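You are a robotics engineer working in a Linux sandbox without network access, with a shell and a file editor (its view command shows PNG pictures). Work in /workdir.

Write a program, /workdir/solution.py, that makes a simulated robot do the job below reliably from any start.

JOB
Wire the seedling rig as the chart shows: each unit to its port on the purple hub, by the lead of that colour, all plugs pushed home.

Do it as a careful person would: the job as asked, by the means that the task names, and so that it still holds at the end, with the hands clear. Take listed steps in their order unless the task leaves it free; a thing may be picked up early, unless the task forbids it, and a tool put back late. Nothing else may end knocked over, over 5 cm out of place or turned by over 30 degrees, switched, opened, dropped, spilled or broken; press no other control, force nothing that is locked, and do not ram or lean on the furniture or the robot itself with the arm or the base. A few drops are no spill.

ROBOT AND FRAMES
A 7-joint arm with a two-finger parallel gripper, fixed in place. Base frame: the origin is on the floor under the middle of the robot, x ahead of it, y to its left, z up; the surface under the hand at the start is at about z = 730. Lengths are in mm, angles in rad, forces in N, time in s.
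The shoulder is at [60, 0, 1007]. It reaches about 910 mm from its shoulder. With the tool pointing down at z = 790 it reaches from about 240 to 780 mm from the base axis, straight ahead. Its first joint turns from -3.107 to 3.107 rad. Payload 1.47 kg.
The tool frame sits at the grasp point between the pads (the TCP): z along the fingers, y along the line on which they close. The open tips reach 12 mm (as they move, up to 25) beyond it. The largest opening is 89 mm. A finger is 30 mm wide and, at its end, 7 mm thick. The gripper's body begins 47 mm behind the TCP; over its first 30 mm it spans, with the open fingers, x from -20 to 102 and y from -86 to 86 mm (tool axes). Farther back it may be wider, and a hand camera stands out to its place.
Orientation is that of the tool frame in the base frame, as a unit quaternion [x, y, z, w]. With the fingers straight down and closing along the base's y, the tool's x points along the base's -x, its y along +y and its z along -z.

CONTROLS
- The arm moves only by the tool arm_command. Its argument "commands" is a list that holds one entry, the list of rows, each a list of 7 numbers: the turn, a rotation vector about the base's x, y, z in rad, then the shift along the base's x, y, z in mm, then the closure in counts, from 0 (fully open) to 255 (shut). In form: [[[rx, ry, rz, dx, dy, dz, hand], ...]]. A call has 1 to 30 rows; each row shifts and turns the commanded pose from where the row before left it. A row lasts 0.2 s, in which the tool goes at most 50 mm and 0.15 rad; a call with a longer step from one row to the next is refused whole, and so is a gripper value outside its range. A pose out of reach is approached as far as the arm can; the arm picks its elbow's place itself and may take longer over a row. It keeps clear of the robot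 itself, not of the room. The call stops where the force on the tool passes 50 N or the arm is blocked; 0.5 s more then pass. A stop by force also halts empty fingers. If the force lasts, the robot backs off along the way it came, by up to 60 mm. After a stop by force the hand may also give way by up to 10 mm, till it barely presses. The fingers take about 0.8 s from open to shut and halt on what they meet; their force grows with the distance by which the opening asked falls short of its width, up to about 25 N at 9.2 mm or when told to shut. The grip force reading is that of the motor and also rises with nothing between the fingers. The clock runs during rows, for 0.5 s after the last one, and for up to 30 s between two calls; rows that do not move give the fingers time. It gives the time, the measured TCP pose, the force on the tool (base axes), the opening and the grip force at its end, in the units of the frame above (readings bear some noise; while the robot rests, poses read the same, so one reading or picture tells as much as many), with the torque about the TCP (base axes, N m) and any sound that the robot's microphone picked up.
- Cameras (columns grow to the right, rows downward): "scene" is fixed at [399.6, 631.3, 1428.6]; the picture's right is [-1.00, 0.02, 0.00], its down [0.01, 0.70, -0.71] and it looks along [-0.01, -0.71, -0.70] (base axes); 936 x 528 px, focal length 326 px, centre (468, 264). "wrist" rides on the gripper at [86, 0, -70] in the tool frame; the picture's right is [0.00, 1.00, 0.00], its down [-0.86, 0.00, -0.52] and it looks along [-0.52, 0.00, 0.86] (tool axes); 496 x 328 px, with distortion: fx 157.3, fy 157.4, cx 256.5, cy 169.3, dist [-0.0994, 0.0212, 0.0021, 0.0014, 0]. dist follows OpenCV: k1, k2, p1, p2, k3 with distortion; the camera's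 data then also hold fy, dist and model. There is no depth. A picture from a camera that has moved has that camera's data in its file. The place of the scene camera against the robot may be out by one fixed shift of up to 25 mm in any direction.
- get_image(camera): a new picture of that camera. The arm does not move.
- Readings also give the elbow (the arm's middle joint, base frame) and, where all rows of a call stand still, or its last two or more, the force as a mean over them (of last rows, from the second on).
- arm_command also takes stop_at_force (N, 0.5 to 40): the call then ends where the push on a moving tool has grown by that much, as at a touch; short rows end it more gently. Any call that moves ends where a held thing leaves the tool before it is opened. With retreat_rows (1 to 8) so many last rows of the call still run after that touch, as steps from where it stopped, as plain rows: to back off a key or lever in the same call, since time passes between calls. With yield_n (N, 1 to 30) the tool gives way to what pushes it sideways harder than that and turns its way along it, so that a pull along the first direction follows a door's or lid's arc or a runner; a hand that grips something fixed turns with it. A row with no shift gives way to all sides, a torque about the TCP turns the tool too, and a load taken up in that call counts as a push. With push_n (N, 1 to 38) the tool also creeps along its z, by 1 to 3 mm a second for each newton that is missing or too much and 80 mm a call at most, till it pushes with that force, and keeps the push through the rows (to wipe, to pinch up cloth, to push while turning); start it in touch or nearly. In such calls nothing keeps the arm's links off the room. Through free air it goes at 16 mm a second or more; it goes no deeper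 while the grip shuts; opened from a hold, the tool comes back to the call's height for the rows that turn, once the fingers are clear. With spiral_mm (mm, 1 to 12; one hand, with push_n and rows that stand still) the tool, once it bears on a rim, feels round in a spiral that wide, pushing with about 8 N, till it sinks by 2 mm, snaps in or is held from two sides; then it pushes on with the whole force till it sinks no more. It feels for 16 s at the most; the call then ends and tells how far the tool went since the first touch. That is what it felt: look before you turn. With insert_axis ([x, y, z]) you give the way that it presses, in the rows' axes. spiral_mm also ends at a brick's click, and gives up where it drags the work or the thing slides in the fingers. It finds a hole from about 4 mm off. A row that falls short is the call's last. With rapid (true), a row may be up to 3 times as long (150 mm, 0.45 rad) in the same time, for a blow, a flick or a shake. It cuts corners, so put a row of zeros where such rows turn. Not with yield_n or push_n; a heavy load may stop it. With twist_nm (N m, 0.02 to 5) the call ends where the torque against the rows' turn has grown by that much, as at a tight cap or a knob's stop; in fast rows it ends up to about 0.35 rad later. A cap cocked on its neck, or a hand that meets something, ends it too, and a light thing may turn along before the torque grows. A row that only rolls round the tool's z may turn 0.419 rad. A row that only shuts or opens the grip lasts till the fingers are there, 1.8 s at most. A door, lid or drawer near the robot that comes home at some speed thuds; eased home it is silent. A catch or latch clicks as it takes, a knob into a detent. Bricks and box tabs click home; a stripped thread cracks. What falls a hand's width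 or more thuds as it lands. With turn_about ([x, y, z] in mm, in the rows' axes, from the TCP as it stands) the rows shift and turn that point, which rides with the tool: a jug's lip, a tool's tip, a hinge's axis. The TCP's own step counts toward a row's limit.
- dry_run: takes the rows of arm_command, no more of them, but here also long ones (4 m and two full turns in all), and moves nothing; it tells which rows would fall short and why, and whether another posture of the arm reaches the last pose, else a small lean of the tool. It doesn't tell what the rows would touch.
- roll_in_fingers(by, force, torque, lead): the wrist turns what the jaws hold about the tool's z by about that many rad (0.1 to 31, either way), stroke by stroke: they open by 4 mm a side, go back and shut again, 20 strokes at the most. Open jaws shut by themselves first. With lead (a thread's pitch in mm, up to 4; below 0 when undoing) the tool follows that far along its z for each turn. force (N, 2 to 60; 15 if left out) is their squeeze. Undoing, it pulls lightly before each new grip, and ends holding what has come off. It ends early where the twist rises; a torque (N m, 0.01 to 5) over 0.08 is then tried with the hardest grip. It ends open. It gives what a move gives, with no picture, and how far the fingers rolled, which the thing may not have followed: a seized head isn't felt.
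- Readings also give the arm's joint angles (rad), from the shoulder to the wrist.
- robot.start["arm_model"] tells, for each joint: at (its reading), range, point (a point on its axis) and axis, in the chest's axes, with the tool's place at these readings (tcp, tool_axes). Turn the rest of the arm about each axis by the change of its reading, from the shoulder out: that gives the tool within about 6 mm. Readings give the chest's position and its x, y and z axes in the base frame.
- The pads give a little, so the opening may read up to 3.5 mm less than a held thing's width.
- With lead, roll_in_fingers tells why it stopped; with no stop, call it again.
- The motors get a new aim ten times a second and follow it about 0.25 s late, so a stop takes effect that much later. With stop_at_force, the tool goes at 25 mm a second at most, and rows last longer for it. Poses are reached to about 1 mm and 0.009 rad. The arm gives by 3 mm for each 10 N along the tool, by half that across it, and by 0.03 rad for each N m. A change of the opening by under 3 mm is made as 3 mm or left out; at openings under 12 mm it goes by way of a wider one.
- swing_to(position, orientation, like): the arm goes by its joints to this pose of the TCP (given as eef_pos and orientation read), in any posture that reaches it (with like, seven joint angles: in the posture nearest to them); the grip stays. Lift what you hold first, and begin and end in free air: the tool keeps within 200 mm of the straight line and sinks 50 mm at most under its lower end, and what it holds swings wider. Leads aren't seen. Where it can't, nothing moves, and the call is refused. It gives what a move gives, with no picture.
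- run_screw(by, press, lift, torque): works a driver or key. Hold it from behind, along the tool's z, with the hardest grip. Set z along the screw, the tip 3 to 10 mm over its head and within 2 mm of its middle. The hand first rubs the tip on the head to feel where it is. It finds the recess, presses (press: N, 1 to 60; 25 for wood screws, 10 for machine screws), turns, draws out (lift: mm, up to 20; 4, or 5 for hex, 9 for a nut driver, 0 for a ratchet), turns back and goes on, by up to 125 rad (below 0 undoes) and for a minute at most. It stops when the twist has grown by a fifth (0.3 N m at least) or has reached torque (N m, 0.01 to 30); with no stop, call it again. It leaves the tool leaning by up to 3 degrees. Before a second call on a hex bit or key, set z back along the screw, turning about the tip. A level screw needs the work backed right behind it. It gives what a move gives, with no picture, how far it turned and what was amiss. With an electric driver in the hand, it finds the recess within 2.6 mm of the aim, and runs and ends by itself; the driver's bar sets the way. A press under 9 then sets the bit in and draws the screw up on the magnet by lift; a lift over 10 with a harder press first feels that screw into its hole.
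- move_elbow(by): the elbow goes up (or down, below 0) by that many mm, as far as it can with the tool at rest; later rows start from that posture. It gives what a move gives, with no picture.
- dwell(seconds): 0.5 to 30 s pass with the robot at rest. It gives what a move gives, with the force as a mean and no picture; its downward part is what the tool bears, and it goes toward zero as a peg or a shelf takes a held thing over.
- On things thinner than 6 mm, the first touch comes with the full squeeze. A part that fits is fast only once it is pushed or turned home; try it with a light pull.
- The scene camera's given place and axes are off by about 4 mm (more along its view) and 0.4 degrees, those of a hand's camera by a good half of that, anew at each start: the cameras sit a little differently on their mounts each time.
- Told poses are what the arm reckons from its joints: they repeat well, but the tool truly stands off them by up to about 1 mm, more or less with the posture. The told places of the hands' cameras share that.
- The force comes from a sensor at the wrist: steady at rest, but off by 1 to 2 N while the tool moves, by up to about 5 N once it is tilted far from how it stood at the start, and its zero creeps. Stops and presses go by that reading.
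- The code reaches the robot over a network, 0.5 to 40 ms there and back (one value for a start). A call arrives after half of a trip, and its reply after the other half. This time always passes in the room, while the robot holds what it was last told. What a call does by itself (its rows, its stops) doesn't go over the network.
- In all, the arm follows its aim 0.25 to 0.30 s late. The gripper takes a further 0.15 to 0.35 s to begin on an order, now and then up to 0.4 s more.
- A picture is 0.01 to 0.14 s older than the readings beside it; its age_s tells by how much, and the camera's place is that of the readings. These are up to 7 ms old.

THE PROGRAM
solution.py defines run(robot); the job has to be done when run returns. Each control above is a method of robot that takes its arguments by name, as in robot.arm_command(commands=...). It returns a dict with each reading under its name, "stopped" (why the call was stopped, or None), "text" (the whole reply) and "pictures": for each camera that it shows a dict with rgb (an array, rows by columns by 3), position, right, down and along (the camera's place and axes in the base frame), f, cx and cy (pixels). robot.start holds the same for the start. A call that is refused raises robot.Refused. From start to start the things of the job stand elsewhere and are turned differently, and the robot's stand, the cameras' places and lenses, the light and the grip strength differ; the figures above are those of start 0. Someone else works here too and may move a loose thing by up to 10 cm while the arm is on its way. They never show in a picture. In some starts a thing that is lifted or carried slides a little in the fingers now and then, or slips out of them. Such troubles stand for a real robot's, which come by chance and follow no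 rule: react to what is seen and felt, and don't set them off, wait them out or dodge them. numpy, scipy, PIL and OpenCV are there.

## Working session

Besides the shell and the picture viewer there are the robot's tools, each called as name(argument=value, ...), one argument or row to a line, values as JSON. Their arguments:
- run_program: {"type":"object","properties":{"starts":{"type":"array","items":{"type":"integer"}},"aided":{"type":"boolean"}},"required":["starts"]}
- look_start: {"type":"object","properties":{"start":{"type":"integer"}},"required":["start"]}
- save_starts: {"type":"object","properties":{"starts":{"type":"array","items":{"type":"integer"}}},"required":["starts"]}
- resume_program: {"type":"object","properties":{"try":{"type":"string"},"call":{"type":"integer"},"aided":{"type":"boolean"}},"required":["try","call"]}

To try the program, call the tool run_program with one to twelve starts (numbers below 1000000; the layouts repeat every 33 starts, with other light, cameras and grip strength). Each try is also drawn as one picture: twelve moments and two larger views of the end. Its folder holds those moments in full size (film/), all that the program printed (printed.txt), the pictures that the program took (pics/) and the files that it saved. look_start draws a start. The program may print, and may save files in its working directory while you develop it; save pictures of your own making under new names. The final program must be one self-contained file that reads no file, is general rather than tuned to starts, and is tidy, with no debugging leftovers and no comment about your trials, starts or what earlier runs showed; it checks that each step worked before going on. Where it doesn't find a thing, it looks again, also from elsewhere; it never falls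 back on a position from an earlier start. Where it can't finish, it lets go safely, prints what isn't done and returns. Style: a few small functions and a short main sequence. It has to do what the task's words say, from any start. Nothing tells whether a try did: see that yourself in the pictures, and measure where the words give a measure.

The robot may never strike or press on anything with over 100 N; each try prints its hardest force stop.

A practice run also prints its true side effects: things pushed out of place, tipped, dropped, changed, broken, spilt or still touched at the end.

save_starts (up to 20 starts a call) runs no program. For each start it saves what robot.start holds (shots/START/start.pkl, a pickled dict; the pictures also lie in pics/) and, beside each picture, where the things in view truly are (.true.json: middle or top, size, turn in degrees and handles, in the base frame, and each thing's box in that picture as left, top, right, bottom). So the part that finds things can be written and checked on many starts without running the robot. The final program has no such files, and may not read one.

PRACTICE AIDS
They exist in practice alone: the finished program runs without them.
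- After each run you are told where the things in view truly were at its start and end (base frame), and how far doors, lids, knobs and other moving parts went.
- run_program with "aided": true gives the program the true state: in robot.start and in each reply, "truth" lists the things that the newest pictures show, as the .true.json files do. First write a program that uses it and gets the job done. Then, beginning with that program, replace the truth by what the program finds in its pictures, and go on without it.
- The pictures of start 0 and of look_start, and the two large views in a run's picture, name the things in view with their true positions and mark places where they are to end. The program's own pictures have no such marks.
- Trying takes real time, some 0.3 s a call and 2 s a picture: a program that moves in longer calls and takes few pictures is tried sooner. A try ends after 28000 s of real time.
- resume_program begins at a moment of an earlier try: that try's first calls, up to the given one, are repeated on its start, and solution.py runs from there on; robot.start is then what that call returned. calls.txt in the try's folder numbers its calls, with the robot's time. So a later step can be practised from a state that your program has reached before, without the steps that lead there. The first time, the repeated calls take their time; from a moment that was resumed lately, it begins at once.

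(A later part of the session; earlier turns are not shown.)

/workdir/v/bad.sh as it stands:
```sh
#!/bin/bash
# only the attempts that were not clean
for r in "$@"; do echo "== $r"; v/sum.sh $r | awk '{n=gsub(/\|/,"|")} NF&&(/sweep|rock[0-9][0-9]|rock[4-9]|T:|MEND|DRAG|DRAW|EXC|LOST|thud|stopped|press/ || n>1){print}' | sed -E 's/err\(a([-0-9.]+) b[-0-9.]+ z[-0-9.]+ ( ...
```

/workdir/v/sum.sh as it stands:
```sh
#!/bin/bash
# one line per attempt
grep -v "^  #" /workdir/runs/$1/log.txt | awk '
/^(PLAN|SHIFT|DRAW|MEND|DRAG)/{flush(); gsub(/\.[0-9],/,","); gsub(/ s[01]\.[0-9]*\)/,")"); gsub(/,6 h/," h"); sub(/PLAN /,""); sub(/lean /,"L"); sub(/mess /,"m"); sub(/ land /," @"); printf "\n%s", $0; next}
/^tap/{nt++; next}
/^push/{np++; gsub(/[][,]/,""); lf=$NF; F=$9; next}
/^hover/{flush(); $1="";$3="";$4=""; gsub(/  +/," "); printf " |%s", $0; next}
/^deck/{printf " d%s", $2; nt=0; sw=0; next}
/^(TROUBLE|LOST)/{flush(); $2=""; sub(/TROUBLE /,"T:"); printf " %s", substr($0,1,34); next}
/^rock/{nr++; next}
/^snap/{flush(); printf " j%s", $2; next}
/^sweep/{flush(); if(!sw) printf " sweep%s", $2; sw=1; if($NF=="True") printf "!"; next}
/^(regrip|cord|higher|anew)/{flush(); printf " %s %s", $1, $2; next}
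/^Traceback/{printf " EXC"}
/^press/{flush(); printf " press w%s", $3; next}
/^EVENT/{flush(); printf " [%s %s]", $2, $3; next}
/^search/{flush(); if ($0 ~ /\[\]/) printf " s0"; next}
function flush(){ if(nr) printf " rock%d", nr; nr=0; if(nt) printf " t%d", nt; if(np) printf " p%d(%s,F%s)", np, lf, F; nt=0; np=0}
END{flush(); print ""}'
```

```bash
cd /workdir && W=500 v/bad.sh $(ls -d runs/029_start* | xargs -n1 basename) 2>&1 | head -120; grep -h EVENT runs/029_start*/log.txt | grep -v "snap" | head -30
```

```text
== 029_start167
green B (-151,338 h3.09) L58 @-194.0 | 17  d-0.5 t1 p18(4.2,F16.3) [snap] p1(3.2,F16.3) j1.1 rg12.1 [pop] | 17  d-1.6 t1 sweep12! t1 p16(6.3,F13.8) [snap] p1(2.1,F9.4) j4.2 rg12.1 p10(6.8,F16.1)
blue D (-128,-238 h1.79) L58 @238.0 | 27  d0.3 rock7 t3 p25(6.2,F19.9) [snap] p1(1.6,F15.8) j4.6 rg12.1 p8(6.6,F15.2)
== 029_start169
MEND A press w2.8 p19(13.4,F31.0)
MEND SOIL press w0.0
yellow LIGHT (-129,-165 h-2.23) L45 @0 | 15  d-1.7 rock1 t1 p18(6.0,F15.5) [snap] p1(2.2,F10.9) j3.8 rg12.0 p9(6.8,F15.2) s0+ LOST 
DRAW OUT red C -238.0 True higher -0.5 [pop] | 18  d-0.0 t3 p20(6.0,F15.5) [snap] p1(1.9,F11.1) j4.1 rg12.0 p10(6.7,F15.7)
== 029_start171
SHIFT yellow LIGHT (-129,-151 h-2.36) L17 m0.01 LOST 
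DRAW OUT yellow A 370.0 True higher 1.0 [pop] | 20  d0.4 t1 p22(6.4,F20.3) rg11.9 p17(3.8,F21.1) | 20  d-1.3 t3 sweep12! rock8 t1 p33(3.7,F21.5) rg11.9 p16(6.5,F17.1) [snap] p1(6.4,F20.7) j0.1 [pop] anew  | 20  d-1.7 t3 sweep12 rock9 t1 p35(6.4,F21.7) rg11.6 p16(6.0,F21.2) | 20  d1.4 t1 sweep25 t1 p24(6.7,F21.5) rg11.9 p15(5.9,F20.3) anew  | 20  d1.9 t1 sweep12! t1 p23(7.7,F22.0) rg11.9 p16(5.6,F20.3) | 20  d2.7 t1 sweep40! t1 p18(7.4,F20.1) rg11.6 p14(5.9,F20.1) anew  | 20  d2.7 t1 sweep25! t1 
green TANK (-113,-248 h-2.20) L52 @0 | 28  d1.1 t1 p22(4.5,F17.4) [snap] p1(3.3,F18.4) j1.2 rg11.9 [pop] | 28  d-1.7 t1 sweep12 rock1 t1 p19(6.2,F13.9) [snap] p1(2.1,F9.7) j4.2 rg11.9 p13(6.8,F16.0)
DRAW OUT yellow A -150.0 False higher 0.2 [pop] | 46  d3.8 t1 p25(2.2,F20.3) rg11.9 p17(5.6,F20.2) | 46  d-1.1 t1 sweep12! t1 p22(7.2,F20.6) rg11.6 p16(5.2,F20.2) anew  | 46  d1.4 t1 sweep12 t1 p21(6.6,F21.2) rg11.6 p17(5.1,F20.1) | 46  d1.7 t1 sweep25!!! t1 p21(6.4,F21.6) rg11.6 p18(4.5,F20.6) anew  | 46  d1.3 t1 sweep12 t1 p21(6.1,F20.4) rg11.9 p17(4.2,F22.6) | 46  d-0.8 t1 sweep40! t1 p20(6.3,F20.4) rg11.9 p15(3.9,F20.8) anew  | 46  d-0.7 t1 sweep25! t1 p23(6.5,F21.1) rg11.9 p18(3.5,F20.9) pr
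== 029_start179
red SOIL (-69,-300 h-2.73) L52 m0.08 @0 [thud] | 11  d-1.4 t3 p16(6.4,F13.6) [snap] p1(2.1,F8.0) j4.3 rg12.0 p8(6.8,F15.2)
blue D (-129,-89 h1.35) L45 m0.01 @238.0 | 29  d-0.8 rock11 t17 p27(6.0,F15.4) [snap] p1(2.2,F11.6) j3.8 rg11.6 p8(6.6,F16.8)
blue AIR (-110,293 h1.86) L52 @0 | 31  d0.1 t1 p23(4.2,F20.5) rg12.0 p13(6.6,F20.5) | 31  d-0.3 t2 sweep12 rock1 t1 p21(4.5,F20.8) rg12.0 p13(5.9,F21.0) anew  | 31  d-0.3 t2 sweep12 rock1 t1 p17(6.0,F17.5) [snap] p1(2.0,F10.7) j4.0 rg12.0 p8(6.8,F15.6)
== 029_start181
red SOIL (-102,366 h1.98) L58 m0.18 @0 T: something lies under the finger
green TANK (-124,-281 h-2.03) L52 m0.1 @0 | 25  d0.7 rock1 t3 p26(3.6,F21.8) rg11.9 p15(5.7,F19.6) [snap] p1(5.6,F23.0) j0.1 [pop] | 25  d-1.3 t1 sweep12 rock1 t1 p20(6.0,F17.9) [snap] p1(2.0,F12.6) j4.0 rg11.9 p11(6.5,F16.6)
blue AIR (-84,300 h2.16) L52 m0.03 @0 | 33  d0.1 t1 p21(3.9,F20.2) rg11.6 p13(6.2,F20.4) | 33  d-0.1 t1 sweep12 t2 p23(7.2,F20.9) rg11.9 p10(3.6,F11.1) [snap] p1(1.8,F10.7) j1.8 p11(6.5,F15.2)
== 029_start182
yellow A (-119,-152 h-2.70) L38 @-150.0 | 13  d0.7 t1 p15(5.7,F12.6) [stopped] p11(4.5,F21.8) rg12.0 p4(6.4,F7.9) [snap] p1(5.5,F8.0) j0.9 p9(5.5,F16.0)
green TANK (-65,-268 h-2.05) L52 m0.25 @0 T: something lies under the finger
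SHIFT green TANK (-130,-210 h-2.29) L17 LOST 
DRAW OUT green B 326.0 True higher 0.2 [pop] | 30  d-0.0 t1 p17(5.9,F15.4) [snap] p1(2.2,F6.9) j3.7 rg12.0 p8(6.8,F15.7)
white P1 (-83,-317 h-2.64) L52 @194.0 | 34  d2.6 t1 p11(6.2,F15.0) [snap] p1(3.8,F12.4) j2.4 rg12.0 p7(5.3,F15.8) s0+ LOST 
DRAW OUT white P1 194.0 True higher 0.2 [pop] | 38  d-2.1 t3 p12(6.4,F14.7) [snap] p1(2.4,F9.0) j4.0 rg12.0 p9(6.7,F15.8)
== 029_start184
red SOIL (-118,-313 h-2.09) L52 m0.13 @0 T: something lies under the finger
SHIFT red SOIL (-118,-312 h-2.05) L17 m0.06 T: something lies under the finger LOST 
DRAW OUT red C -238.0 True higher 1.1 [pop] | 14  d0.7 t1 p15(6.3,F14.4) [snap] p1(2.6,F8.1) j3.7 rg12.2 p9(6.8,F16.1)
black P2 (-99,443 h2.94) L30 @150.0 | 38  d-1.2 t2 p15(5.1,F20.3) rg12.2 p13(6.0,F20.0) | 38  d-0.4 t2 sweep12! t1 p16(7.0,F20.2) rg12.2 p15(4.1,F23.1) anew  | 38  d0.2 t6 sweep12 rock1 t1 p19(6.7,F22.8) rg12.2 p8(5.9,F14.5) [snap] p1(3.0,F8.0) j2.9 p9(5.9,F15.5) s0+ LOST 
DRAW OUT black P2 150.0 True higher 0.9 [pop] | 42  d-0.0 t3 p17(6.1,F15.5) [snap] p1(3.3,F8.3) j2.8 rg12.2 p12(6.0,F17.2)
== 029_start185
green B (-83,366 h2.64) L58 @-194.0 | 17  d0.8 t1 p19(3.3,F16.8) [snap] p1(2.7,F18.0) j0.6 rg12.0 [pop] | 17  d0.1 t1 sweep12 t1 p15(6.3,F15.0) [snap] p1(2.0,F8.1) j4.3 rg12.0 p9(6.6,F16.1)
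== 029_start186
yellow LIGHT (-154,-94 h-2.49) L52 @0 | 19  d0.6 t3 p21(3.8,F14.6) [snap] p1(3.4,F18.6) j0.4 rg12.0 [pop] | 19  d-1.4 t1 sweep12 t1 p20(6.2,F17.8) [snap] p1(2.1,F11.1) j4.1 rg11.5 p10(6.8,F15.4)
green TANK (-70,-293 h-1.94) L52 m0.16 @0 T: something lies under the finger
black P2 (-91,429 h-3.09) L52 @150.0 T: the arm can't bring the plug th
== 029_start187
green TANK (-131,-210 h-2.09) L52 @0 | 27  d0.7 rock5 t2 p25(5.9,F14.6) [snap] p1(1.8,F11.8) j4.1 rg12.0 p12(6.6,F15.4)
== 029_start188
red SOIL (-115,-333 h-2.07) L58 m0.17 @0 T: something lies under the finger
blue D (10,-440 h-2.83) L30 m0.43 @238.0 T: something lies under the finger
SHIFT blue D (9,-457 h-2.96) L17 m0.45 T: something lies under the finger
SHIFT blue D (10,-437 h-2.83) L17 m0.33 T: something lies under the finger LOST 
DRAG blue 45 (108,-403 h-2.88) cord 2.0
blue AIR (-128,267 h1.98) L52 @0 | 49  d-0.0 t1 p18(4.5,F17.4) [snap] p1(3.6,F17.2) j0.9 rg12.0 [pop] | 49  d-1.5 t1 sweep12! t1 p16(6.3,F15.0) [snap] p1(2.4,F8.2) j3.9 rg12.0 p8(6.6,F15.6)
== 029_start190
yellow A (-83,-250 h-3.07) L52 m0.01 @-150.0 | 13  d0.3 t1 p14(6.7,F13.3) [snap] p1(3.0,F8.5) j3.7 rg11.8 p7(6.1,F15.3) LOST 
DRAW OUT yellow A -150.0 True higher -0.1 [pop] | 14  d-0.0 t1 p14(6.9,F12.2) [snap] p1(2.9,F8.2) j4.0 rg11.8 p9(6.1,F15.9)
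white FAN (-104,246 h1.94) L52 m0.01 @0 | 24  d2.7 t1 p19(7.7,F20.8) rg11.8 p15(5.8,F20.3) | 24  d2.0 t1 sweep12 t1 p18(7.4,F20.0) rg11.8 p15(6.1,F20.6) anew  | 24  d1.7 t4 sweep12 rock2 t1 p19(5.9,F20.9) rg11.8 p9(5.9,F14.8) [snap] p1(2.2,F9.7) j3.7 p9(6.8,F15.4)
SHIFT blue AIR (-111,199 h1.99) L17 LOST 
DRAW OUT blue D -282.0 True higher 1.3 [pop] | 37  d0.8 t1 p14(3.7,F9.4) [snap] p1(2.8,F9.3) j0.9 rg11.8 p9(5.8,F18.2)
blue AIR (-155,-240 h-2.25) L52 @0 T: something lies under the finger
black P2 (-88,450 h-2.83) L58 @150.0 | 45  d0.6 t1 p11(6.5,F13.2) [snap] p1(3.1,F8.3) j3.4 rg11.8 p7(6.2,F15.5) s0+ LOST 
DRAW OUT black P2 150.0 True higher 0.4 [pop] | 49  d-10.5 T: the plug sits wrong in the fing
black P2 (-137,115 h1.48) L52 @150.0 | 52  d0.7 t1 p16(4.6,F21.1) rg11.8 p10(6.0,F20.6) | 52  d0.2 t1 sweep12 t1 p15(4.7,F21.4) rg11.8 p9(6.1,F20.8) anew  | 52  d0.5 t1 sweep12 t1 p12(6.4,F14.1) [snap] p1(2.7,F9.1) j3.7 rg11.8 p7(6.0,F18.4) s0 s0
black PUMP (-78,-34 h-1.07) L52 m0.12 @0 T: the plug doesn't lie where it d s0+ LOST 
DRAW OUT black P2 150.0 True higher 1.3 [pop] | 60  d-0.4 t1 p13(6.7,F15.1) [snap] p1(3.2,F9.1) j3.5 rg11.8 p9(6.4,F16.4) s0+
black PUMP (-101,-78 h-1.26) L58 m0.07 @0 T: something lies under the finger
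black PUMP (-105,-70 h-1.28) L58 m0.09 @0 T: something lies under the finger
black PUMP (-129,114 h-2.49) L52 m0.17 @0 T: something lies under the finger s0 s0
SHIFT black PUMP (-126,112 h-2.40) L17 m0.1 T: the plug doesn't lie where it d
black PUMP (-125,113 h-2.38) L52 m0.12 @0 T: something lies under the finger
black PUMP (-136,128 h-2.18) L58 m0.07 @0 T: something lies under the finger LOST 
DRAW OUT black P2 -370.0 True higher 0.1 [pop] | 93  d0.7 t7 p11(6.9,F13.4) [snap] p1(3.5,F8.5) j3.4 rg11.8 p11(6.1,F15.3)
black PUMP (-131,-270 h-0.22) L58 m0.01 @0 T: the plug doesn't lie where it d
black PUMP (-131,-329 h-1.55) L58 @0 | 99  d1.7 rock4 t1 p18(6.7,F16.8) [snap] p1(2.8,F11.5) j3.9 rg11.8 p8(6.7,F15.5)
EVENT #362 pop 
EVENT #163 pop 
EVENT #354 pop 
EVENT #301 pop 
EVENT #439 pop 
EVENT #1015 pop 
EVENT #1541 pop 
EVENT #107 thud 
EVENT #481 pop 
EVENT #192  stopped in row 1: the force on the tool passed its limit at 50 N (the readings are from after the stop); the commanded pose is now the measured one
EVENT #495 pop 
EVENT #685 pop 
EVENT #134 pop 
EVENT #1027 pop 
EVENT #335 pop 
EVENT #349 pop 
EVENT #846 pop 
EVENT #224 pop 
EVENT #890 pop 
EVENT #1068 pop 
EVENT #1288 pop 
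EVENT #1581 pop 
```

```bash
cd /workdir && cat v/endw.py; python v/endw.py 029
```

```text
# the last wrist picture of each run, as a top view of the rig at plug height
import sys,glob,pickle,json,numpy as np,cv2
sys.path.insert(0,'/workdir')
import final as S
tiles=[]
for run in sorted(glob.glob(f'/workdir/runs/{sys.argv[1]}_start*'),key=lambda r:int(r.split('start')[1])):
    D=pickle.load(open(run+'/data.pkl','rb'))
    v=S.View(D['log'][-1]['pic'],D['origin'],D['frame'],D['mount'])
    pts=S.grid([45,-60,62],100,170,0.8)[::-1,::-1]
    im=np.uint8(np.clip(v.sample(v.rgb,pts)*1.3,0,255)).copy()
    for n in ('P1','FAN'):
        s=S.SOCKETS[n]; cv2.circle(im,(int((110-s[1])/0.8),int((145-s[0])/0.8)),20,(255,0,0),1)
    cv2.putText(im,run.split('start')[1],(4,16),0,0.55,(255,255,0),2); tiles.append(im)
while len(tiles)%3: tiles.append(tiles[0]*0)
cv2.imwrite('/workdir/v/a.png',np.vstack([np.hstack(tiles[i:i+3]) for i in range(0,len(tiles),3)])[...,::-1])
```

View /workdir/v/a.png

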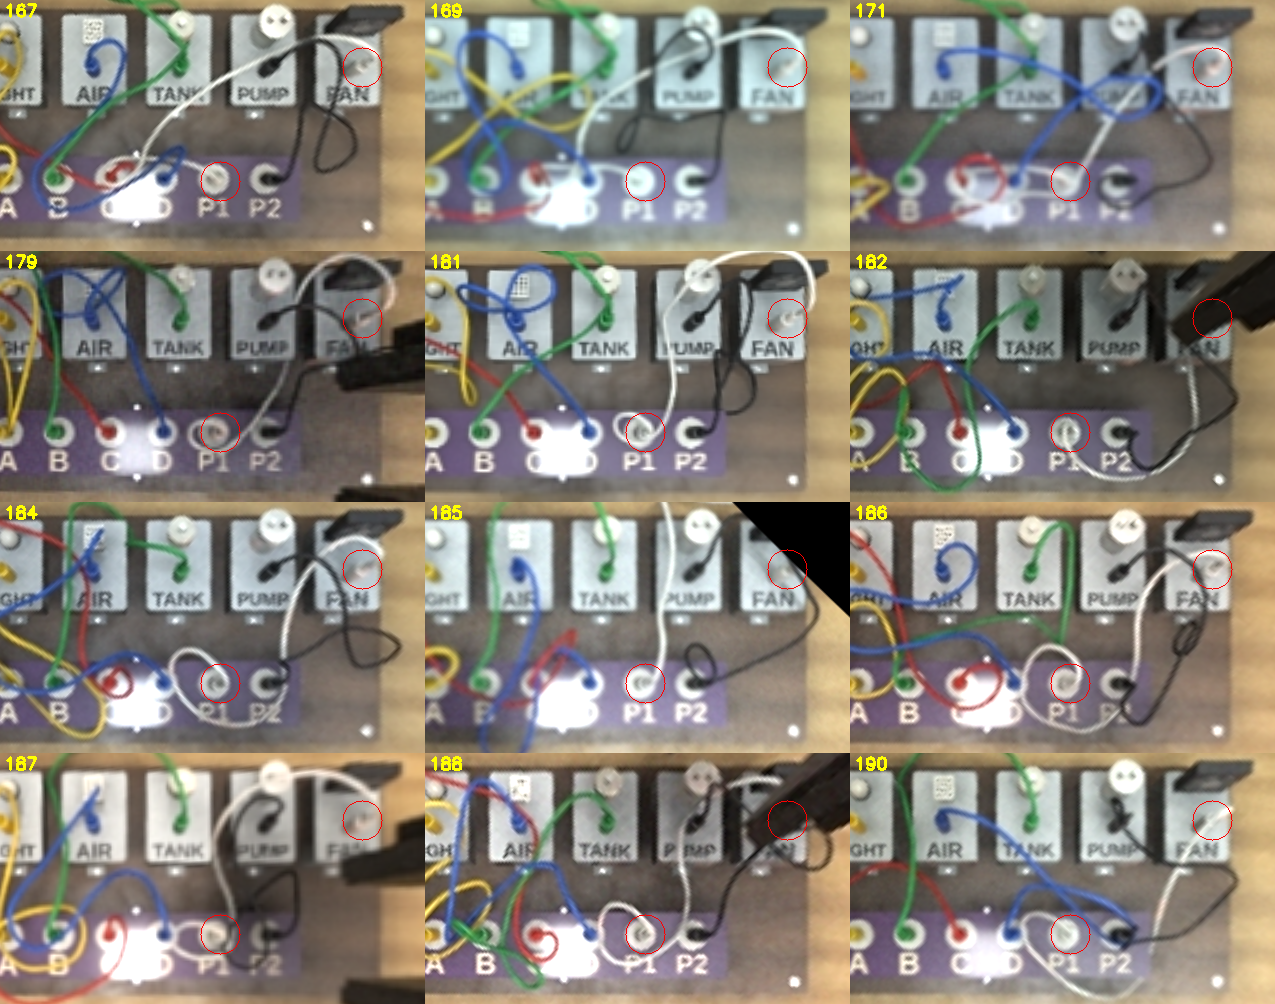

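```bash
cd /workdir && v/sum.sh 029_start171 | cut -c1-1500; echo; sed -n 1,3p runs/029_start171/printed.txt; grep -n "thud" -B12 -A6 runs/029_start179/log.txt | cut -c1-220 | head -60
```

```text
red C (-133,138 h-2.96) L38 m0.0 @-238.0 | 9  d0.2 t1 p14(6.5,F14.1) [#67 snap] p1(3.6,F11.4) j2.9 regrip 11.9 p9(5.7,F15.2)
red SOIL (-90,-228 h-1.31) L58 m0.15 @0 | 11  d0.7 t1 p21(6.1,F16.1) [#136 snap] p1(2.1,F12.6) j3.9 regrip 11.9 p14(7.0,F15.3)
yellow A (-137,-152 h2.73) L58 m0.0 @-150.0 | 13  d0.4 t1 p17(6.2,F14.4) [#206 snap] p1(2.8,F12.3) j3.4 regrip 11.9 p11(6.1,F15.5)
SHIFT yellow LIGHT (-124,-153 h-2.35) L17 m0.01
SHIFT yellow LIGHT (-155,-91 h-2.79) L17 m0.0
SHIFT yellow LIGHT (-129,-151 h-2.36) L17 m0.01 LOST 
DRAW OUT yellow A 370.0 True higher 1.0 [#301 pop] | 20  d0.4 t1 p22(6.4,F20.3) regrip 11.9 p17(3.8,F21.1) | 20  d-1.3 t3 sweep12! rock8 t1 p33(3.7,F21.5) regrip 11.9 p16(6.5,F17.1) [#434 snap] p1(6.4,F20.7) j0.1 [#439 pop] anew  | 20  d-1.7 t3 sweep12 rock9 t1 p35(6.4,F21.7) regrip 11.6 p16(6.0,F21.2) | 20  d1.4 t1 sweep25 t1 p24(6.7,F21.5) regrip 11.9 p15(5.9,F20.3) anew  | 20  d1.9 t1 sweep12! t1 p23(7.7,F22.0) regrip 11.9 p16(5.6,F20.3) | 20  d2.7 t1 sweep40! t1 p18(7.4,F20.1) regrip 11.6 p14(5.9,F20.1) anew  | 20  d2.7 t1 sweep25! t1 p20(6.6,F21.4) regrip 11.9 p16(4.5,F20.2) press w5.9 p20(11.3,F25.2) [#798 snap] p1(10.2,F24.6) j1.1
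yellow LIGHT (-172,300 h1.81) L58 m0.04 @0 | 22  d-1.8 t1 p18(6.0,F14.6) [#847 snap] p1(1.6,F11.4) j4.4 regrip 11.6 p13(6.9,F15.7)
SHIFT green B (-8,325 h2.57) L-17 m0.0
green B (-128,270 h-2.86) L30 m0.0 @-194.0 | 26  d-0.4 t1 p16(5.9,F15.0) [#934 snap] p1(3.5,F14.4) j2.4 regrip 11.9 p12(5.6,F16.3)
green TANK (-113,-248 h-2.20) L52 m0.0 @0 | 28  d1.1 t1 p22(4.5,F17.4) [#1007 snap] p1(3.3,F18.4) j1.2 regrip 11.9 [#1015 pop] | 28  d-1.7 t1 sweep12 rock1 t1 p19(6.2,F13.9) [#1047 snap] p1(2.1,F9.7) j4.2 regrip 11.9 p13(6.8,F16.0)
white P1 (-103,-386 h-2.57) L58 m0.0 @194.0 | 30  d4.0 t1 p15(6.6,F14.4) [#1113 snap] p1(3.8,F10.6) j2.8 regrip 11.9 p10(6.1,F15.2)
white FAN (-115,256 h1.99) L52 m0.0 @0 | 32  d-0.1 t2 p16(6.3,F14.5) [#1177 snap] p1(2.1,F10.1) j4.2 regrip 11.9 p12(6.8,F16.4)
SHIFT blue D (-56,-480 h2.88) L-17 m0.01
blue D (-128,-391 h2.25) L30 m0.01 @238.0 | 36  d-0.0 t1 p21(4.0,F20.2) regrip 11.9 p4(6.7,F6.3) [#1276 snap] p1(5.7,F6.7) j0.9 p11(6.2,F18.2)
SHIFT blue AIR (-96,164 h1.81) L17 m0.0
blue AIR (-150,170 h2.01) L58 m0.0 @0 | 40  d-0.2 t1 p18(6.2,F15.2) [#1361 snap] p1(2.1,F11.4) j4.1 regrip 11.9 p12(6.8,F16.8)
SHIFT black P2 (-96,422 h2.96) L-17 m0.0
black P2 (-126,151 h-2.38) L45 m0.0 @150.0 | 44  d-1.3 t1 p13(6.7,F14.4) [#1443 snap] p1(2.6,F9.2) j4.1 regrip 11.9 p9(6.6,F16.2)
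black PUMP (-111,224 h1.98) L52 m0.0 @0 | 46  d-1.0 t1 p16(6.3,F15.4) [#1507 snap] p1(2.7,F14.1) j3.6 regrip 12.5 p15(7.0,F17.8)
DRAW OUT yellow A -150.0 False higher 0.2 [#1541 pop] | 46  d3.8 t1 p25(2.2,F20.3) regrip 11.9 p17(5.6,F20.2) | 46  d-1.1 t1 sweep12! t1 p22(7.2,F20.6) regrip 11.6 p16(5.2,F20.2) anew  | 46  d1.4 t1 sweep12 t1 p21(6.6,F21.2) regrip 11.6 p17(5.1,F20.1) | 46  d1.7 t1 sweep25!!! t1 p21(6.4,F21.6) regrip 11.6 p18(4.5,F20.6) anew  | 46  d1.3 t1 sweep12 t1 p21(6.1,F20.4) regrip 11.9 p17(4.2,F22.6) | 46  d-0.8 t1 sweep40! t1 p20(6.3,F20.4) regrip 11.9 p15(3.9,F20.8) anew  | 46  d-0.7 t1 sweep25! t1 p23(6.5,F21.1) regrip 11.9 p18(3.5,F20.9) press w5.9 p5(12.2,F6.2) [#2002 snap] p1(11.4,F7.8) j0.8

All twelve plugs are home.
139-  #97 arm_c 3  t 141.5 real 186 [260.4, -435.0, 984.2] F [-0.2, 0.2, 0.4] w 23.6 q [-1.06, 0.04, -0.17, 1.95, 0.22, 1.19, -1.81]  
140-  #98 swing   t 146.7 real 190 [399.4, -458.2, 981.7] F [-0.2, -1.1, -1.6] w 23.6 q [-0.6, 0.68, -0.04, 1.21, -0.74, 1.75, 2.15]  
141-  #99 arm_c 3  t 148.0 real 191 [398.8, -458.9, 891.5] F [0.1, -1.0, -1.8] w 23.6 q [-0.6, 0.77, -0.05, 1.31, -0.72, 1.61, 2.27]  
142-  #100 arm_c 3  t 149.2 real 192 [399.3, -459.3, 808.3] F [-0.2, -1.1, -1.3] w 23.6 q [-0.62, 0.9, -0.03, 1.32, -0.73, 1.5, 2.37]  
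143-  #101 pic wrist 11 
144-close (-70.7,-299.7,6 h-2.75 s0.97) 
145-  #102 arm_c 1  t 150.3 real 193 [399.2, -458.9, 807.8] F [-0.26, -0.97, -1.48] w 16.7 q [-0.62, 0.9, -0.03, 1.33, -0.73, 1.5, 2.37]  
146-  #103 arm_c 2  t 151.4 real 194 [398.1, -457.9, 772.9] F [-0.4, -0.8, -1.7] w 16.7 q [-0.62, 0.97, -0.04, 1.3, -0.72, 1.47, 2.4]  
147-  #104 arm_c 13 {'stop_at_force': 3} t 154.6 real 200 [398.3, -458.1, 756.9] F [-0.3, -1.0, -0.8] w 16.7 q [-0.62, 1.0, -0.04, 1.28, -0.72, 1.46, 2.42]  stopped in row 13: the force on the tool changed by as much as 
148-touch [0.4, -0.03, -1.17]
149-  #105 arm_c 1  t 155.4 real 201 [397.5, -458.3, 757.9] F [-0.1, -1.0, -1.7] w 16.7 q [-0.62, 1.0, -0.04, 1.29, -0.72, 1.45, 2.41]  
150-  #106 arm_c 1  t 156.8 real 205 [397.6, -458.3, 758.0] F [0.01, -1.75, -1.25] w 12.0 q [-0.62, 1.0, -0.04, 1.29, -0.72, 1.45, 2.42]  
151:  #107 arm_c 10  t 159.4 real 214 [383.8, -291.9, 891.6] F [-0.2, -1.1, -1.5] w 12.0 q [-0.45, 0.46, 0.06, 1.79, -0.61, 1.63, 2.56] thud 
152:EVENT #107 thud 
153-  #108 arm_c 25  t 164.9 real 225 [524.9, 15.1, 854.7] F [0.1, 0.7, 1.2] w 12.0 q [0.23, 0.01, -0.21, 2.52, 1.51, 0.31, 1.21]  
154-  #109 arm_c 2  t 165.9 real 227 [528.0, -2.5, 820.5] F [0.2, 0.9, 1.1] w 12.0 q [0.2, 0.12, -0.23, 2.47, 1.67, 0.37, 1.0]  
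155-  #110 arm_c 1  t 166.7 real 228 [527.8, -2.0, 820.6] F [0.1, 0.9, 1.0] w 12.0 q [0.2, 0.12, -0.23, 2.47, 1.67, 0.37, 1.01]  
156-  #111 arm_c 1  t 167.5 real 229 [528.4, -1.3, 821.7] F [0.2, 0.9, 0.9] w 12.0 q [0.2, 0.12, -0.23, 2.47, 1.66, 0.36, 1.01]  
157-  #112 arm_c 1  t 168.2 real 230 [528.7, -2.7, 820.8] F [0.0, 0.9, 1.2] w 12.0 q [0.2, 0.13, -0.23, 2.47, 1.65, 0.38, 1.03]  
158-  #113 arm_c 3  t 169.4 real 231 [528.7, -2.6, 820.9] F [-0.04, 0.71, 1.13] w 12.0 q [0.2, 0.12, -0.23, 2.47, 1.65, 0.38, 1.03]  
```

```bash
cd /workdir && ls runs/029_start182 runs/029_start182/film; ls runs/029_start182/pics | tail -4; python -c "
import cv2
im=cv2.imread('runs/029_start182/film.png'); print(im.shape)"
```

```text
runs/029_start182:
calls.txt
data.pkl
film
film.png
log.txt
pics
printed.txt
solution.py

runs/029_start182/film:
00_0s.png
01_54s.png
02_92s.png
03_143s.png
04_233s.png
05_323s.png
06_502s.png
07_651s.png
08_807s.png
09_995s.png
10_1163s.png
11_1366s.png
986_wrist.json
986_wrist.png
990_wrist.json
990_wrist.png
(1000, 1280, 3)
```

View /workdir/runs/029_start182/film.png

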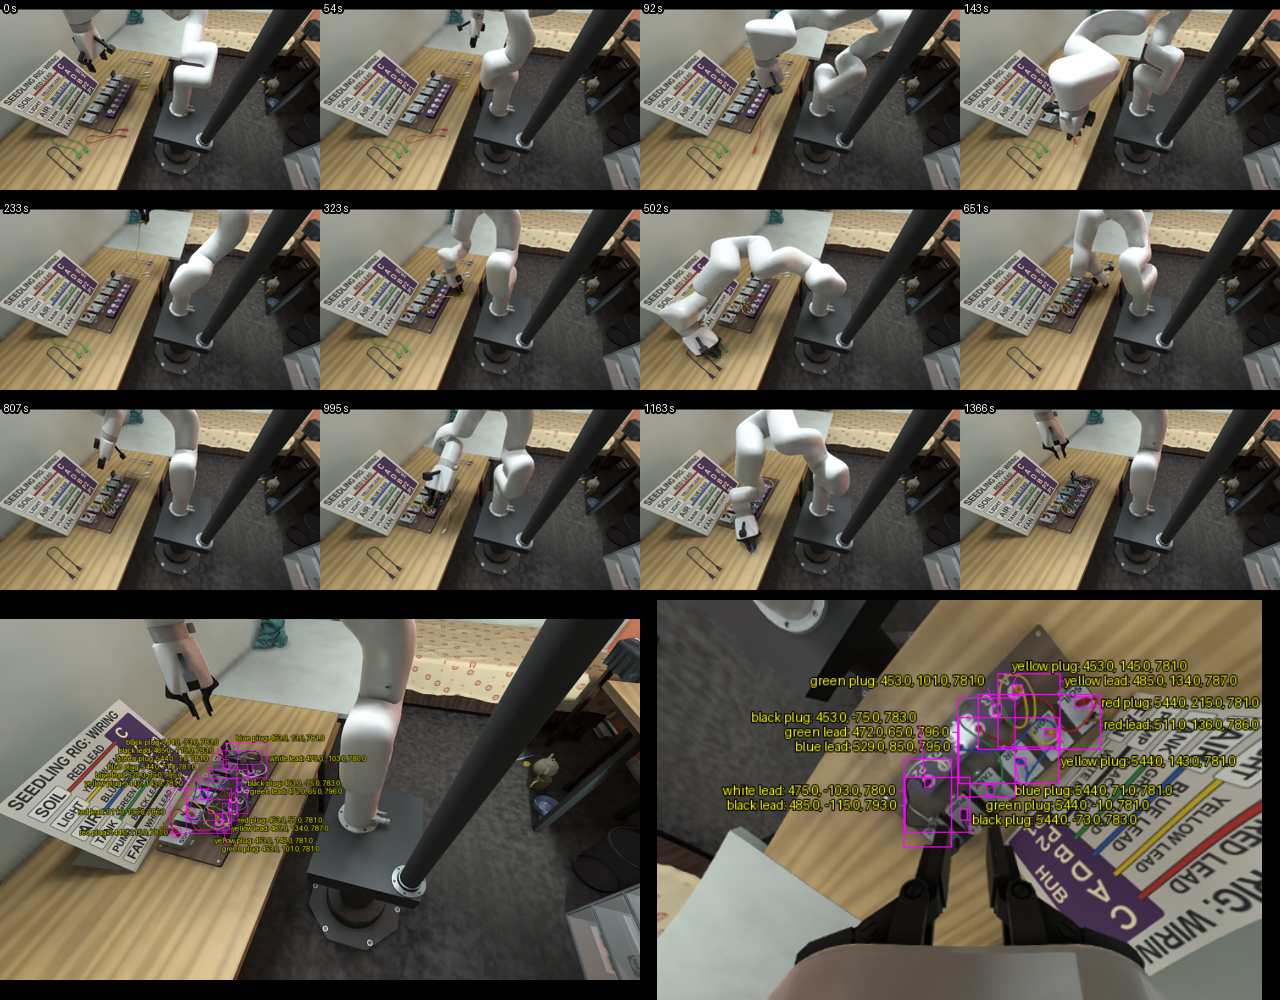

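```bash
cd /workdir && cat v/show.py; grep -n "pic wrist" runs/029_start171/log.txt | tail -32 | awk '{printf "%s %s | ", $2, $5}'; echo; sed -n '/#1535 /,/#1600 /p' runs/029_start171/log.txt | cut -c1-200
```

```text
import pickle,sys,cv2,numpy as np
run=sys.argv[1]; idx=[int(a) for a in sys.argv[3:]]; cols=int(sys.argv[2])
D=pickle.load(open(f'/workdir/runs/{run}/data.pkl','rb'))
ims=[]
for i in idx or range(len(D['log'])):
    im=np.ascontiguousarray(D['log'][i]['pic']['rgb'][...,::-1]).astype(np.uint8)
    if im.shape[1]!=496: im=cv2.resize(im,(496,328))
    cv2.putText(im,f"{i} #{D['log'][i]['n']}",(3,14),0,0.5,(255,0,255),1); ims.append(im)
while len(ims)%cols: ims.append(np.zeros_like(ims[0]))
cv2.imwrite('/workdir/v/a.png',np.vstack([np.hstack(ims[i:i+cols]) for i in range(0,len(ims),cols)]))
#254 16 | #259 17 | #273 18 | #278 19 | #293 20 | #808 21 | #813 22 | #876 23 | #879 24 | #892 25 | #897 26 | #962 27 | #967 28 | #1076 29 | #1080 30 | #1139 31 | #1144 32 | #1205 33 | #1209 34 | #1224 35 | #1227 36 | #1300 37 | #1305 38 | #1319 39 | #1324 40 | #1389 41 | #1392 42 | #1408 43 | #1413 44 | #1468 45 | #1474 46 | #2012 47 | 
  #1535 arm_c 3  t 1826.1 real 3355 [508.6, 428.3, 983.7] F [0.2, 0.4, -0.5] w 24.1 q [0.27, 0.23, 0.6, 1.96, -0.91, 0.6, -1.9]  
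  #1536 swing   t 1828.5 real 3357 [323.0, 529.0, 979.5] F [-0.2, 0.3, 0.0] w 24.1 q [1.05, 0.41, 0.08, 1.47, -0.03, 1.26, -0.45]  
  #1537 arm_c 3  t 1829.7 real 3358 [323.0, 528.2, 888.7] F [-0.3, 0.1, -0.2] w 24.1 q [1.03, 0.47, 0.09, 1.64, -0.04, 1.03, -0.45]  
  #1538 arm_c 2  t 1830.7 real 3360 [322.6, 529.1, 847.4] F [-0.3, 0.6, 0.2] w 24.1 q [1.03, 0.53, 0.09, 1.68, -0.06, 0.94, -0.44]  
  #1539 arm_c 6 {'stop_at_force': 8} t 1833.0 real 3364 [322.6, 528.9, 802.5] F [-0.1, 0.1, 0.2] w 24.1 q [1.03, 0.59, 0.09, 1.71, -0.07, 0.84, -0.43]  
higher 0.2
  #1540 arm_c 1  t 1834.4 real 3368 [322.6, 528.6, 802.0] F [-0.18, 0.21, -0.03] w 11.9 q [1.03, 0.59, 0.09, 1.71, -0.07, 0.84, -0.43]  
  #1541 arm_c 10  t 1836.9 real 3377 [322.5, 528.8, 822.0] F [-0.3, 0.3, -0.4] w 11.9 q [1.03, 0.56, 0.09, 1.7, -0.07, 0.88, -0.43] pop 
EVENT #1541 pop 
  #1542 arm_c 8  t 1839.0 real 3383 [300.0, 505.9, 1004.2] F [-0.1, 0.0, -0.4] w 11.9 q [1.01, 0.29, 0.14, 1.57, -0.04, 1.28, -0.43]  
  #1543 arm_c 12  t 1842.0 real 3393 [331.7, 519.7, 858.0] F [-0.2, 0.2, 0.4] w 11.9 q [1.02, 0.5, 0.08, 1.69, -0.04, 0.95, -0.47]  
  #1544 arm_c 2  t 1843.0 real 3396 [316.2, 528.6, 823.8] F [-0.4, 0.5, -0.4] w 11.9 q [1.05, 0.55, 0.08, 1.71, -0.06, 0.88, -0.43]  
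  #1545 arm_c 3  t 1844.1 real 3399 [316.2, 528.6, 823.8] F [-0.26, 0.25, -0.33] w 11.9 q [1.05, 0.55, 0.08, 1.71, -0.06, 0.88, -0.43]  
hover 46 [0.8, 0.0]
  #1546 arm_c 2  t 1845.0 real 3402 [316.2, 528.6, 823.8] F [-0.2, 0.1, -0.3] w 11.9 q [1.05, 0.55, 0.08, 1.71, -0.06, 0.88, -0.43]  
  #1547 arm_c 13 {'stop_at_force': 3} t 1848.4 real 3413 [316.4, 528.7, 812.7] F [0.0, 0.3, 0.3] w 11.9 q [1.05, 0.57, 0.08, 1.72, -0.06, 0.85, -0.43]  stopped in row 13: the force on the tool changed
tap [-0.09, -0.18, -3.8]
  #1548 arm_c 2  t 1849.3 real 3417 [329.3, 529.3, 819.1] F [-0.1, 0.3, -0.3] w 11.9 q [1.03, 0.58, 0.08, 1.68, -0.06, 0.88, -0.45]  
  #1549 arm_c 8 {'stop_at_force': 3} t 1851.3 real 3423 [329.3, 529.5, 812.9] F [-0.3, 0.3, 0.4] w 11.9 q [1.03, 0.59, 0.08, 1.69, -0.06, 0.87, -0.45]  stopped in row 7: the force on the tool changed 
tap [0.26, 0.32, -3.6]
deck 3.8
  #1550 arm_c 2  t 1852.3 real 3426 [322.5, 528.9, 814.1] F [0.0, 0.0, -0.9] w 11.9 q [1.04, 0.58, 0.09, 1.7, -0.06, 0.86, -0.44]  
  #1551 arm_c 7 {'stop_at_force': 3} t 1854.0 real 3433 [322.6, 529.2, 811.3] F [-0.4, -0.1, -0.2] w 11.9 q [1.04, 0.58, 0.09, 1.7, -0.06, 0.86, -0.43]  stopped in row 6: the force on the tool changed
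tap [-0.37, -0.04, -1.4]
push [-0.02, 110.32, 81.29, 0.8, 0.0] [-0.3, -0.1, 0.1] left 14.6
  #1552 arm_c 1  t 1854.7 real 3435 [322.6, 529.3, 811.4] F [-0.7, -0.7, 2.1] w 11.9 q [1.04, 0.58, 0.09, 1.7, -0.06, 0.86, -0.43]  
push [0.05, 110.39, 81.39, 0.8, 0.0] [-1.0, -0.4, 2.4] left 14.7
  #1553 arm_c 1  t 1855.5 real 3437 [322.7, 528.7, 809.8] F [0.2, 0.1, 1.7] w 11.9 q [1.04, 0.58, 0.09, 1.71, -0.06, 0.85, -0.43]  
push [-0.3, 109.9, 79.79, 0.8, 0.0] [0.2, -0.4, 2.0] left 13.1
  #1554 arm_c 1  t 1856.2 real 3439 [322.7, 528.6, 809.2] F [-0.2, -0.5, 3.1] w 11.9 q [1.03, 0.58, 0.09, 1.71, -0.06, 0.85, -0.44]  
push [-0.37, 109.82, 79.19, 0.8, 0.0] [-0.5, -0.6, 3.4] left 12.5
  #1555 arm_c 1  t 1856.9 real 3441 [322.6, 528.5, 808.7] F [0.1, -0.2, 4.2] w 11.9 q [1.04, 0.58, 0.09, 1.71, -0.06, 0.85, -0.43]  
push [-0.52, 109.82, 78.69, 0.8, 0.01] [-0.1, -0.6, 4.5] left 12.0
  #1556 arm_c 1  t 1857.7 real 3444 [322.8, 528.6, 808.4] F [0.0, -0.4, 4.9] w 11.9 q [1.04, 0.58, 0.09, 1.71, -0.06, 0.84, -0.43]  
push [-0.3, 109.75, 78.39, 0.8, 0.01] [-0.3, -0.6, 5.2] left 11.7
  #1557 arm_c 1  t 1858.4 real 3446 [322.7, 528.5, 806.9] F [0.7, 0.5, 2.4] w 11.9 q [1.04, 0.59, 0.09, 1.71, -0.07, 0.84, -0.43]  
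push [-0.45, 109.75, 76.89, 0.8, 0.0] [0.9, -0.5, 2.7] left 10.2
  #1558 arm_c 1  t 1859.2 real 3449 [322.8, 528.6, 805.1] F [0.3, -0.1, 4.8] w 11.9 q [1.03, 0.59, 0.09, 1.71, -0.07, 0.84, -0.43]  
push [-0.3, 109.75, 75.09, 0.8, 0.01] [0.1, -0.6, 5.1] left 8.4
  #1559 arm_c 1  t 1859.9 real 3451 [322.9, 528.5, 804.7] F [-0.7, 0.2, 6.1] w 11.9 q [1.03, 0.59, 0.09, 1.71, -0.06, 0.84, -0.44]  
push [-0.3, 109.61, 74.69, 0.8, 0.01] [-0.3, 0.3, 6.4] left 8.0
push [-0.3, 109.61, 74.69, 0.8, 0.01] [-0.3, 0.3, 6.4] left 8.0
  #1560 arm_c 1  t 1860.6 real 3453 [322.7, 528.6, 804.1] F [-0.6, -1.5, 7.9] w 11.9 q [1.03, 0.59, 0.09, 1.71, -0.07, 0.84, -0.43]  
push [-0.37, 109.82, 74.09, 0.8, 0.0] [-1.5, -1.0, 8.2] left 7.4
  #1561 arm_c 1  t 1861.4 real 3456 [322.7, 528.4, 803.8] F [-0.4, 0.5, 8.5] w 11.9 q [1.03, 0.59, 0.09, 1.72, -0.07, 0.83, -0.43]  
push [-0.52, 109.68, 73.79, 0.8, 0.01] [0.1, 0.3, 8.8] left 7.1
push [-0.52, 109.68, 73.79, 0.8, 0.01] [0.1, 0.3, 8.8] left 7.1
  #1562 arm_c 1  t 1862.1 real 3458 [322.7, 528.4, 803.6] F [-0.8, -0.3, 10.4] w 11.9 q [1.03, 0.59, 0.09, 1.72, -0.07, 0.83, -0.43]  
push [-0.52, 109.68, 73.59, 0.8, 0.01] [-0.8, -0.0, 10.7] left 6.9
  #1563 arm_c 1  t 1862.8 real 3460 [322.8, 528.3, 803.3] F [-0.9, -1.0, 11.8] w 11.9 q [1.03, 0.59, 0.09, 1.72, -0.07, 0.83, -0.43]  
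push [-0.52, 109.54, 73.29, 0.8, 0.01] [-1.3, -0.4, 12.1] left 6.6
  #1564 arm_c 1  t 1863.6 real 3462 [322.8, 528.3, 803.2] F [-1.1, -1.2, 12.3] w 11.9 q [1.03, 0.59, 0.09, 1.72, -0.07, 0.83, -0.43]  
push [-0.52, 109.54, 73.19, 0.8, 0.01] [-1.6, -0.4, 12.6] left 6.5
  #1565 arm_c 1  t 1864.3 real 3465 [322.4, 528.2, 802.8] F [-0.8, -1.2, 14.3] w 11.9 q [1.03, 0.59, 0.09, 1.72, -0.07, 0.82, -0.43]  
push [-0.87, 109.75, 72.79, 0.8, 0.01] [-1.4, -0.6, 14.6] left 6.1
  #1566 arm_c 1  t 1865.1 real 3467 [322.4, 528.2, 802.7] F [-1.0, -1.3, 15.0] w 11.9 q [1.03, 0.59, 0.09, 1.72, -0.07, 0.82, -0.43]  
push [-0.87, 109.75, 72.69, 0.8, 0.01] [-1.6, -0.6, 15.3] left 6.0
  #1567 arm_c 1  t 1865.8 real 3470 [322.7, 528.2, 801.1] F [-0.2, -0.6, 14.6] w 11.9 q [1.03, 0.59, 0.09, 1.73, -0.07, 0.81, -0.43]  
push [-0.66, 109.54, 71.09, 0.8, 0.01] [-0.6, -0.6, 14.9] left 4.4
  #1568 arm_c 1  t 1866.5 real 3471 [322.7, 528.2, 801.1] F [-0.2, -1.0, 15.7] w 11.9 q [1.03, 0.59, 0.09, 1.73, -0.07, 0.81, -0.43]  
push [-0.66, 109.54, 71.09, 0.8, 0.01] [-0.8, -0.9, 16.0] left 4.4
  #1569 arm_c 1  t 1867.3 real 3473 [322.7, 528.2, 800.8] F [-1.1, -2.2, 18.6] w 11.9 q [1.03, 0.59, 0.09, 1.73, -0.07, 0.81, -0.43]  
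push [-0.66, 109.54, 70.79, 0.8, 0.01] [-2.3, -1.1, 18.9] left 4.1
  #1570 arm_c 1  t 1868.0 real 3475 [322.8, 528.1, 800.6] F [-0.1, -1.2, 18.2] w 11.9 q [1.03, 0.59, 0.09, 1.73, -0.07, 0.81, -0.43]  
push [-0.66, 109.4, 70.59, 0.8, 0.02] [-0.9, -1.1, 18.5] left 3.9
  #1571 arm_c 1  t 1868.8 real 3478 [322.6, 527.9, 799.9] F [-0.8, -0.4, 17.9] w 11.9 q [1.03, 0.59, 0.09, 1.74, -0.07, 0.8, -0.43]  
push [-0.94, 109.4, 69.89, 0.8, 0.02] [-0.8, -0.1, 18.2] left 3.2
  #1572 arm_c 1  t 1869.5 real 3481 [322.6, 527.9, 799.6] F [-1.4, -0.8, 18.8] w 11.9 q [1.03, 0.59, 0.09, 1.73, -0.07, 0.8, -0.43]  
push [-0.94, 109.4, 69.59, 0.8, 0.02] [-1.5, 0.1, 19.1] left 2.9
  #1573 arm_c 1  t 1870.2 real 3484 [322.5, 527.7, 798.9] F [-0.2, 0.5, 20.0] w 11.9 q [1.03, 0.59, 0.09, 1.74, -0.07, 0.79, -0.43]  
push [-1.15, 109.33, 68.89, 0.8, 0.02] [0.2, 0.1, 20.3] left 2.2
  #1574 arm_c 1  t 1871.0 real 3487 [322.4, 527.6, 799.0] F [2.6, 6.3, 8.5] w 11.9 q [1.03, 0.59, 0.09, 1.74, -0.07, 0.79, -0.43]  
  #1575 arm_c 1  t 1871.7 real 3489 [322.5, 527.8, 799.0] F [2.3, 4.6, 5.4] w 11.9 q [1.03, 0.59, 0.09, 1.74, -0.07, 0.8, -0.43]  
  #1576 arm_c 1  t 1872.5 real 3494 [322.6, 527.9, 799.0] F [2.0, 4.1, 3.2] w 11.9 q [1.03, 0.59, 0.09, 1.73, -0.07, 0.81, -0.43]  
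  #1577 arm_c 1  t 1873.2 real 3496 [322.6, 527.9, 799.1] F [1.9, 4.8, 1.8] w 11.9 q [1.03, 0.59, 0.09, 1.73, -0.07, 0.81, -0.43]  
  #1578 arm_c 1  t 1875.3 real 3504 [322.6, 527.8, 799.3] F [-0.27, 0.22, 0.59] w 16.8 q [1.03, 0.59, 0.09, 1.73, -0.07, 0.81, -0.43]  
  #1579 arm_c 3  t 1876.6 real 3509 [321.7, 526.1, 800.2] F [-0.5, 0.2, 0.0] w 16.8 q [1.03, 0.59, 0.09, 1.72, -0.07, 0.83, -0.43]  
  #1580 arm_c 1  t 1877.7 real 3513 [322.5, 526.9, 800.2] F [-0.08, 0.33, 0.0] w 11.9 q [1.03, 0.59, 0.09, 1.72, -0.07, 0.83, -0.43]  
regrip 11.9
push [-1.72, 108.76, 70.19, 0.8, 0.0] [0.0, 0.0, 0.0] left 6.8
  #1581 arm_c 1  t 1878.4 real 3515 [322.4, 526.9, 800.2] F [2.1, 0.1, 1.4] w 11.9 q [1.03, 0.59, 0.09, 1.72, -0.07, 0.82, -0.43]  
push [-1.79, 108.84, 70.19, 0.8, 0.0] [1.4, -1.7, 1.4] left 6.8
  #1582 arm_c 1  t 1879.2 real 3517 [322.4, 526.9, 800.2] F [1.3, 0.3, 2.8] w 11.9 q [1.03, 0.59, 0.09, 1.72, -0.07, 0.82, -0.43]  
push [-1.79, 108.84, 70.19, 0.8, 0.01] [1.0, -1.0, 2.8] left 6.8
  #1583 arm_c 1  t 1879.9 real 3519 [322.4, 526.9, 800.2] F [0.8, -0.6, 4.5] w 11.9 q [1.03, 0.59, 0.09, 1.72, -0.07, 0.82, -0.43]  
push [-1.79, 108.84, 70.19, 0.8, 0.01] [-0.0, -1.3, 4.5] left 6.8
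  #1584 arm_c 1  t 1880.7 real 3521 [322.4, 526.9, 800.2] F [0.3, -1.5, 6.3] w 11.9 q [1.03, 0.59, 0.09, 1.72, -0.07, 0.82, -0.43]  
push [-1.79, 108.84, 70.19, 0.8, 0.01] [-1.0, -1.6, 6.3] left 6.8
  #1585 arm_c 1  t 1881.4 real 3524 [322.5, 526.8, 800.2] F [-1.2, -2.2, 9.4] w 11.9 q [1.03, 0.59, 0.09, 1.72, -0.07, 0.82, -0.43]  
push [-1.79, 108.69, 70.19, 0.8, 0.0] [-2.6, -1.0, 9.4] left 6.8
  #1586 arm_c 1  t 1882.1 real 3526 [322.4, 526.7, 800.2] F [-0.1, -0.7, 8.1] w 11.9 q [1.03, 0.59, 0.09, 1.73, -0.07, 0.82, -0.43]  
push [-1.93, 108.69, 70.19, 0.8, 0.01] [-0.7, -0.7, 8.1] left 6.8
  #1587 arm_c 1  t 1882.9 real 3528 [322.4, 526.7, 800.2] F [-0.9, -2.4, 11.5] w 11.9 q [1.03, 0.59, 0.09, 1.73, -0.07, 0.82, -0.43]  
push [-1.93, 108.69, 70.19, 0.8, 0.01] [-2.5, -1.3, 11.5] left 6.8
  #1588 arm_c 1  t 1883.6 real 3530 [322.4, 526.6, 800.2] F [0.1, -1.0, 10.4] w 11.9 q [1.03, 0.59, 0.09, 1.73, -0.07, 0.81, -0.43]  
push [-2.0, 108.62, 70.19, 0.8, 0.01] [-0.8, -1.1, 10.4] left 6.8
  #1589 arm_c 1  t 1884.4 real 3532 [322.4, 526.6, 800.2] F [-0.3, -1.9, 12.0] w 11.9 q [1.03, 0.59, 0.09, 1.73, -0.07, 0.81, -0.43]  
push [-2.0, 108.62, 70.19, 0.8, 0.01] [-1.7, -1.4, 12.0] left 6.8
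  #1590 arm_c 1  t 1885.1 real 3534 [322.5, 526.6, 800.2] F [-1.3, -1.9, 13.5] w 11.9 q [1.03, 0.59, 0.09, 1.74, -0.07, 0.81, -0.43]  
push [-1.93, 108.55, 70.19, 0.8, 0.01] [-2.4, -0.7, 13.5] left 6.8
  #1591 arm_c 1  t 1885.8 real 3536 [322.4, 526.5, 800.1] F [-0.3, 0.0, 12.6] w 11.9 q [1.03, 0.58, 0.09, 1.74, -0.07, 0.8, -0.43]  
push [-2.07, 108.55, 70.09, 0.8, 0.02] [-0.4, -0.1, 12.6] left 6.7
  #1592 arm_c 1  t 1886.6 real 3538 [322.4, 526.5, 799.9] F [-0.9, -1.4, 15.2] w 11.9 q [1.03, 0.59, 0.09, 1.74, -0.07, 0.8, -0.43]  
push [-2.07, 108.55, 69.89, 0.8, 0.02] [-1.8, -0.6, 15.2] left 6.5
  #1593 arm_c 1  t 1887.3 real 3541 [322.3, 526.4, 799.7] F [-0.1, -0.3, 16.2] w 11.9 q [1.03, 0.58, 0.09, 1.74, -0.07, 0.8, -0.43]  
push [-2.21, 108.55, 69.69, 0.8, 0.02] [-0.5, -0.4, 16.2] left 6.3
  #1594 arm_c 1  t 1888.1 real 3544 [322.5, 526.2, 799.0] F [-0.2, -0.8, 17.3] w 11.9 q [1.03, 0.58, 0.09, 1.74, -0.07, 0.8, -0.43]  
push [-2.21, 108.27, 68.99, 0.8, 0.02] [-0.9, -0.7, 17.3] left 5.6
  #1595 arm_c 1  t 1888.8 real 3546 [322.5, 526.2, 799.0] F [-0.3, -1.3, 18.2] w 11.9 q [1.03, 0.58, 0.09, 1.74, -0.07, 0.8, -0.43]  
push [-2.21, 108.27, 68.99, 0.8, 0.02] [-1.3, -1.0, 18.2] left 5.6
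  #1596 arm_c 1  t 1889.5 real 3549 [322.5, 526.0, 799.0] F [-0.6, -0.4, 20.2] w 11.9 q [1.03, 0.58, 0.09, 1.75, -0.07, 0.79, -0.43]  
push [-2.36, 108.13, 68.99, 0.8, 0.02] [-0.9, -0.1, 20.2] left 5.6
  #1597 arm_c 1  t 1890.3 real 3552 [322.5, 526.0, 799.0] F [2.3, 6.1, 8.3] w 11.9 q [1.02, 0.58, 0.09, 1.75, -0.07, 0.79, -0.43]  
  #1598 arm_c 1  t 1891.0 real 3555 [322.5, 526.1, 799.0] F [3.2, 6.2, 4.5] w 11.9 q [1.03, 0.58, 0.09, 1.75, -0.07, 0.79, -0.43]  
  #1599 arm_c 1  t 1891.8 real 3558 [322.6, 526.3, 799.2] F [1.3, 3.7, 3.3] w 11.9 q [1.02, 0.59, 0.09, 1.74, -0.07, 0.8, -0.43]  
  #1600 arm_c 1  t 1892.5 real 3560 [322.6, 526.3, 799.2] F [1.8, 4.6, 1.2] w 11.9 q [1.02, 0.59, 0.09, 1.74, -0.07, 0.81, -0.43]  
```

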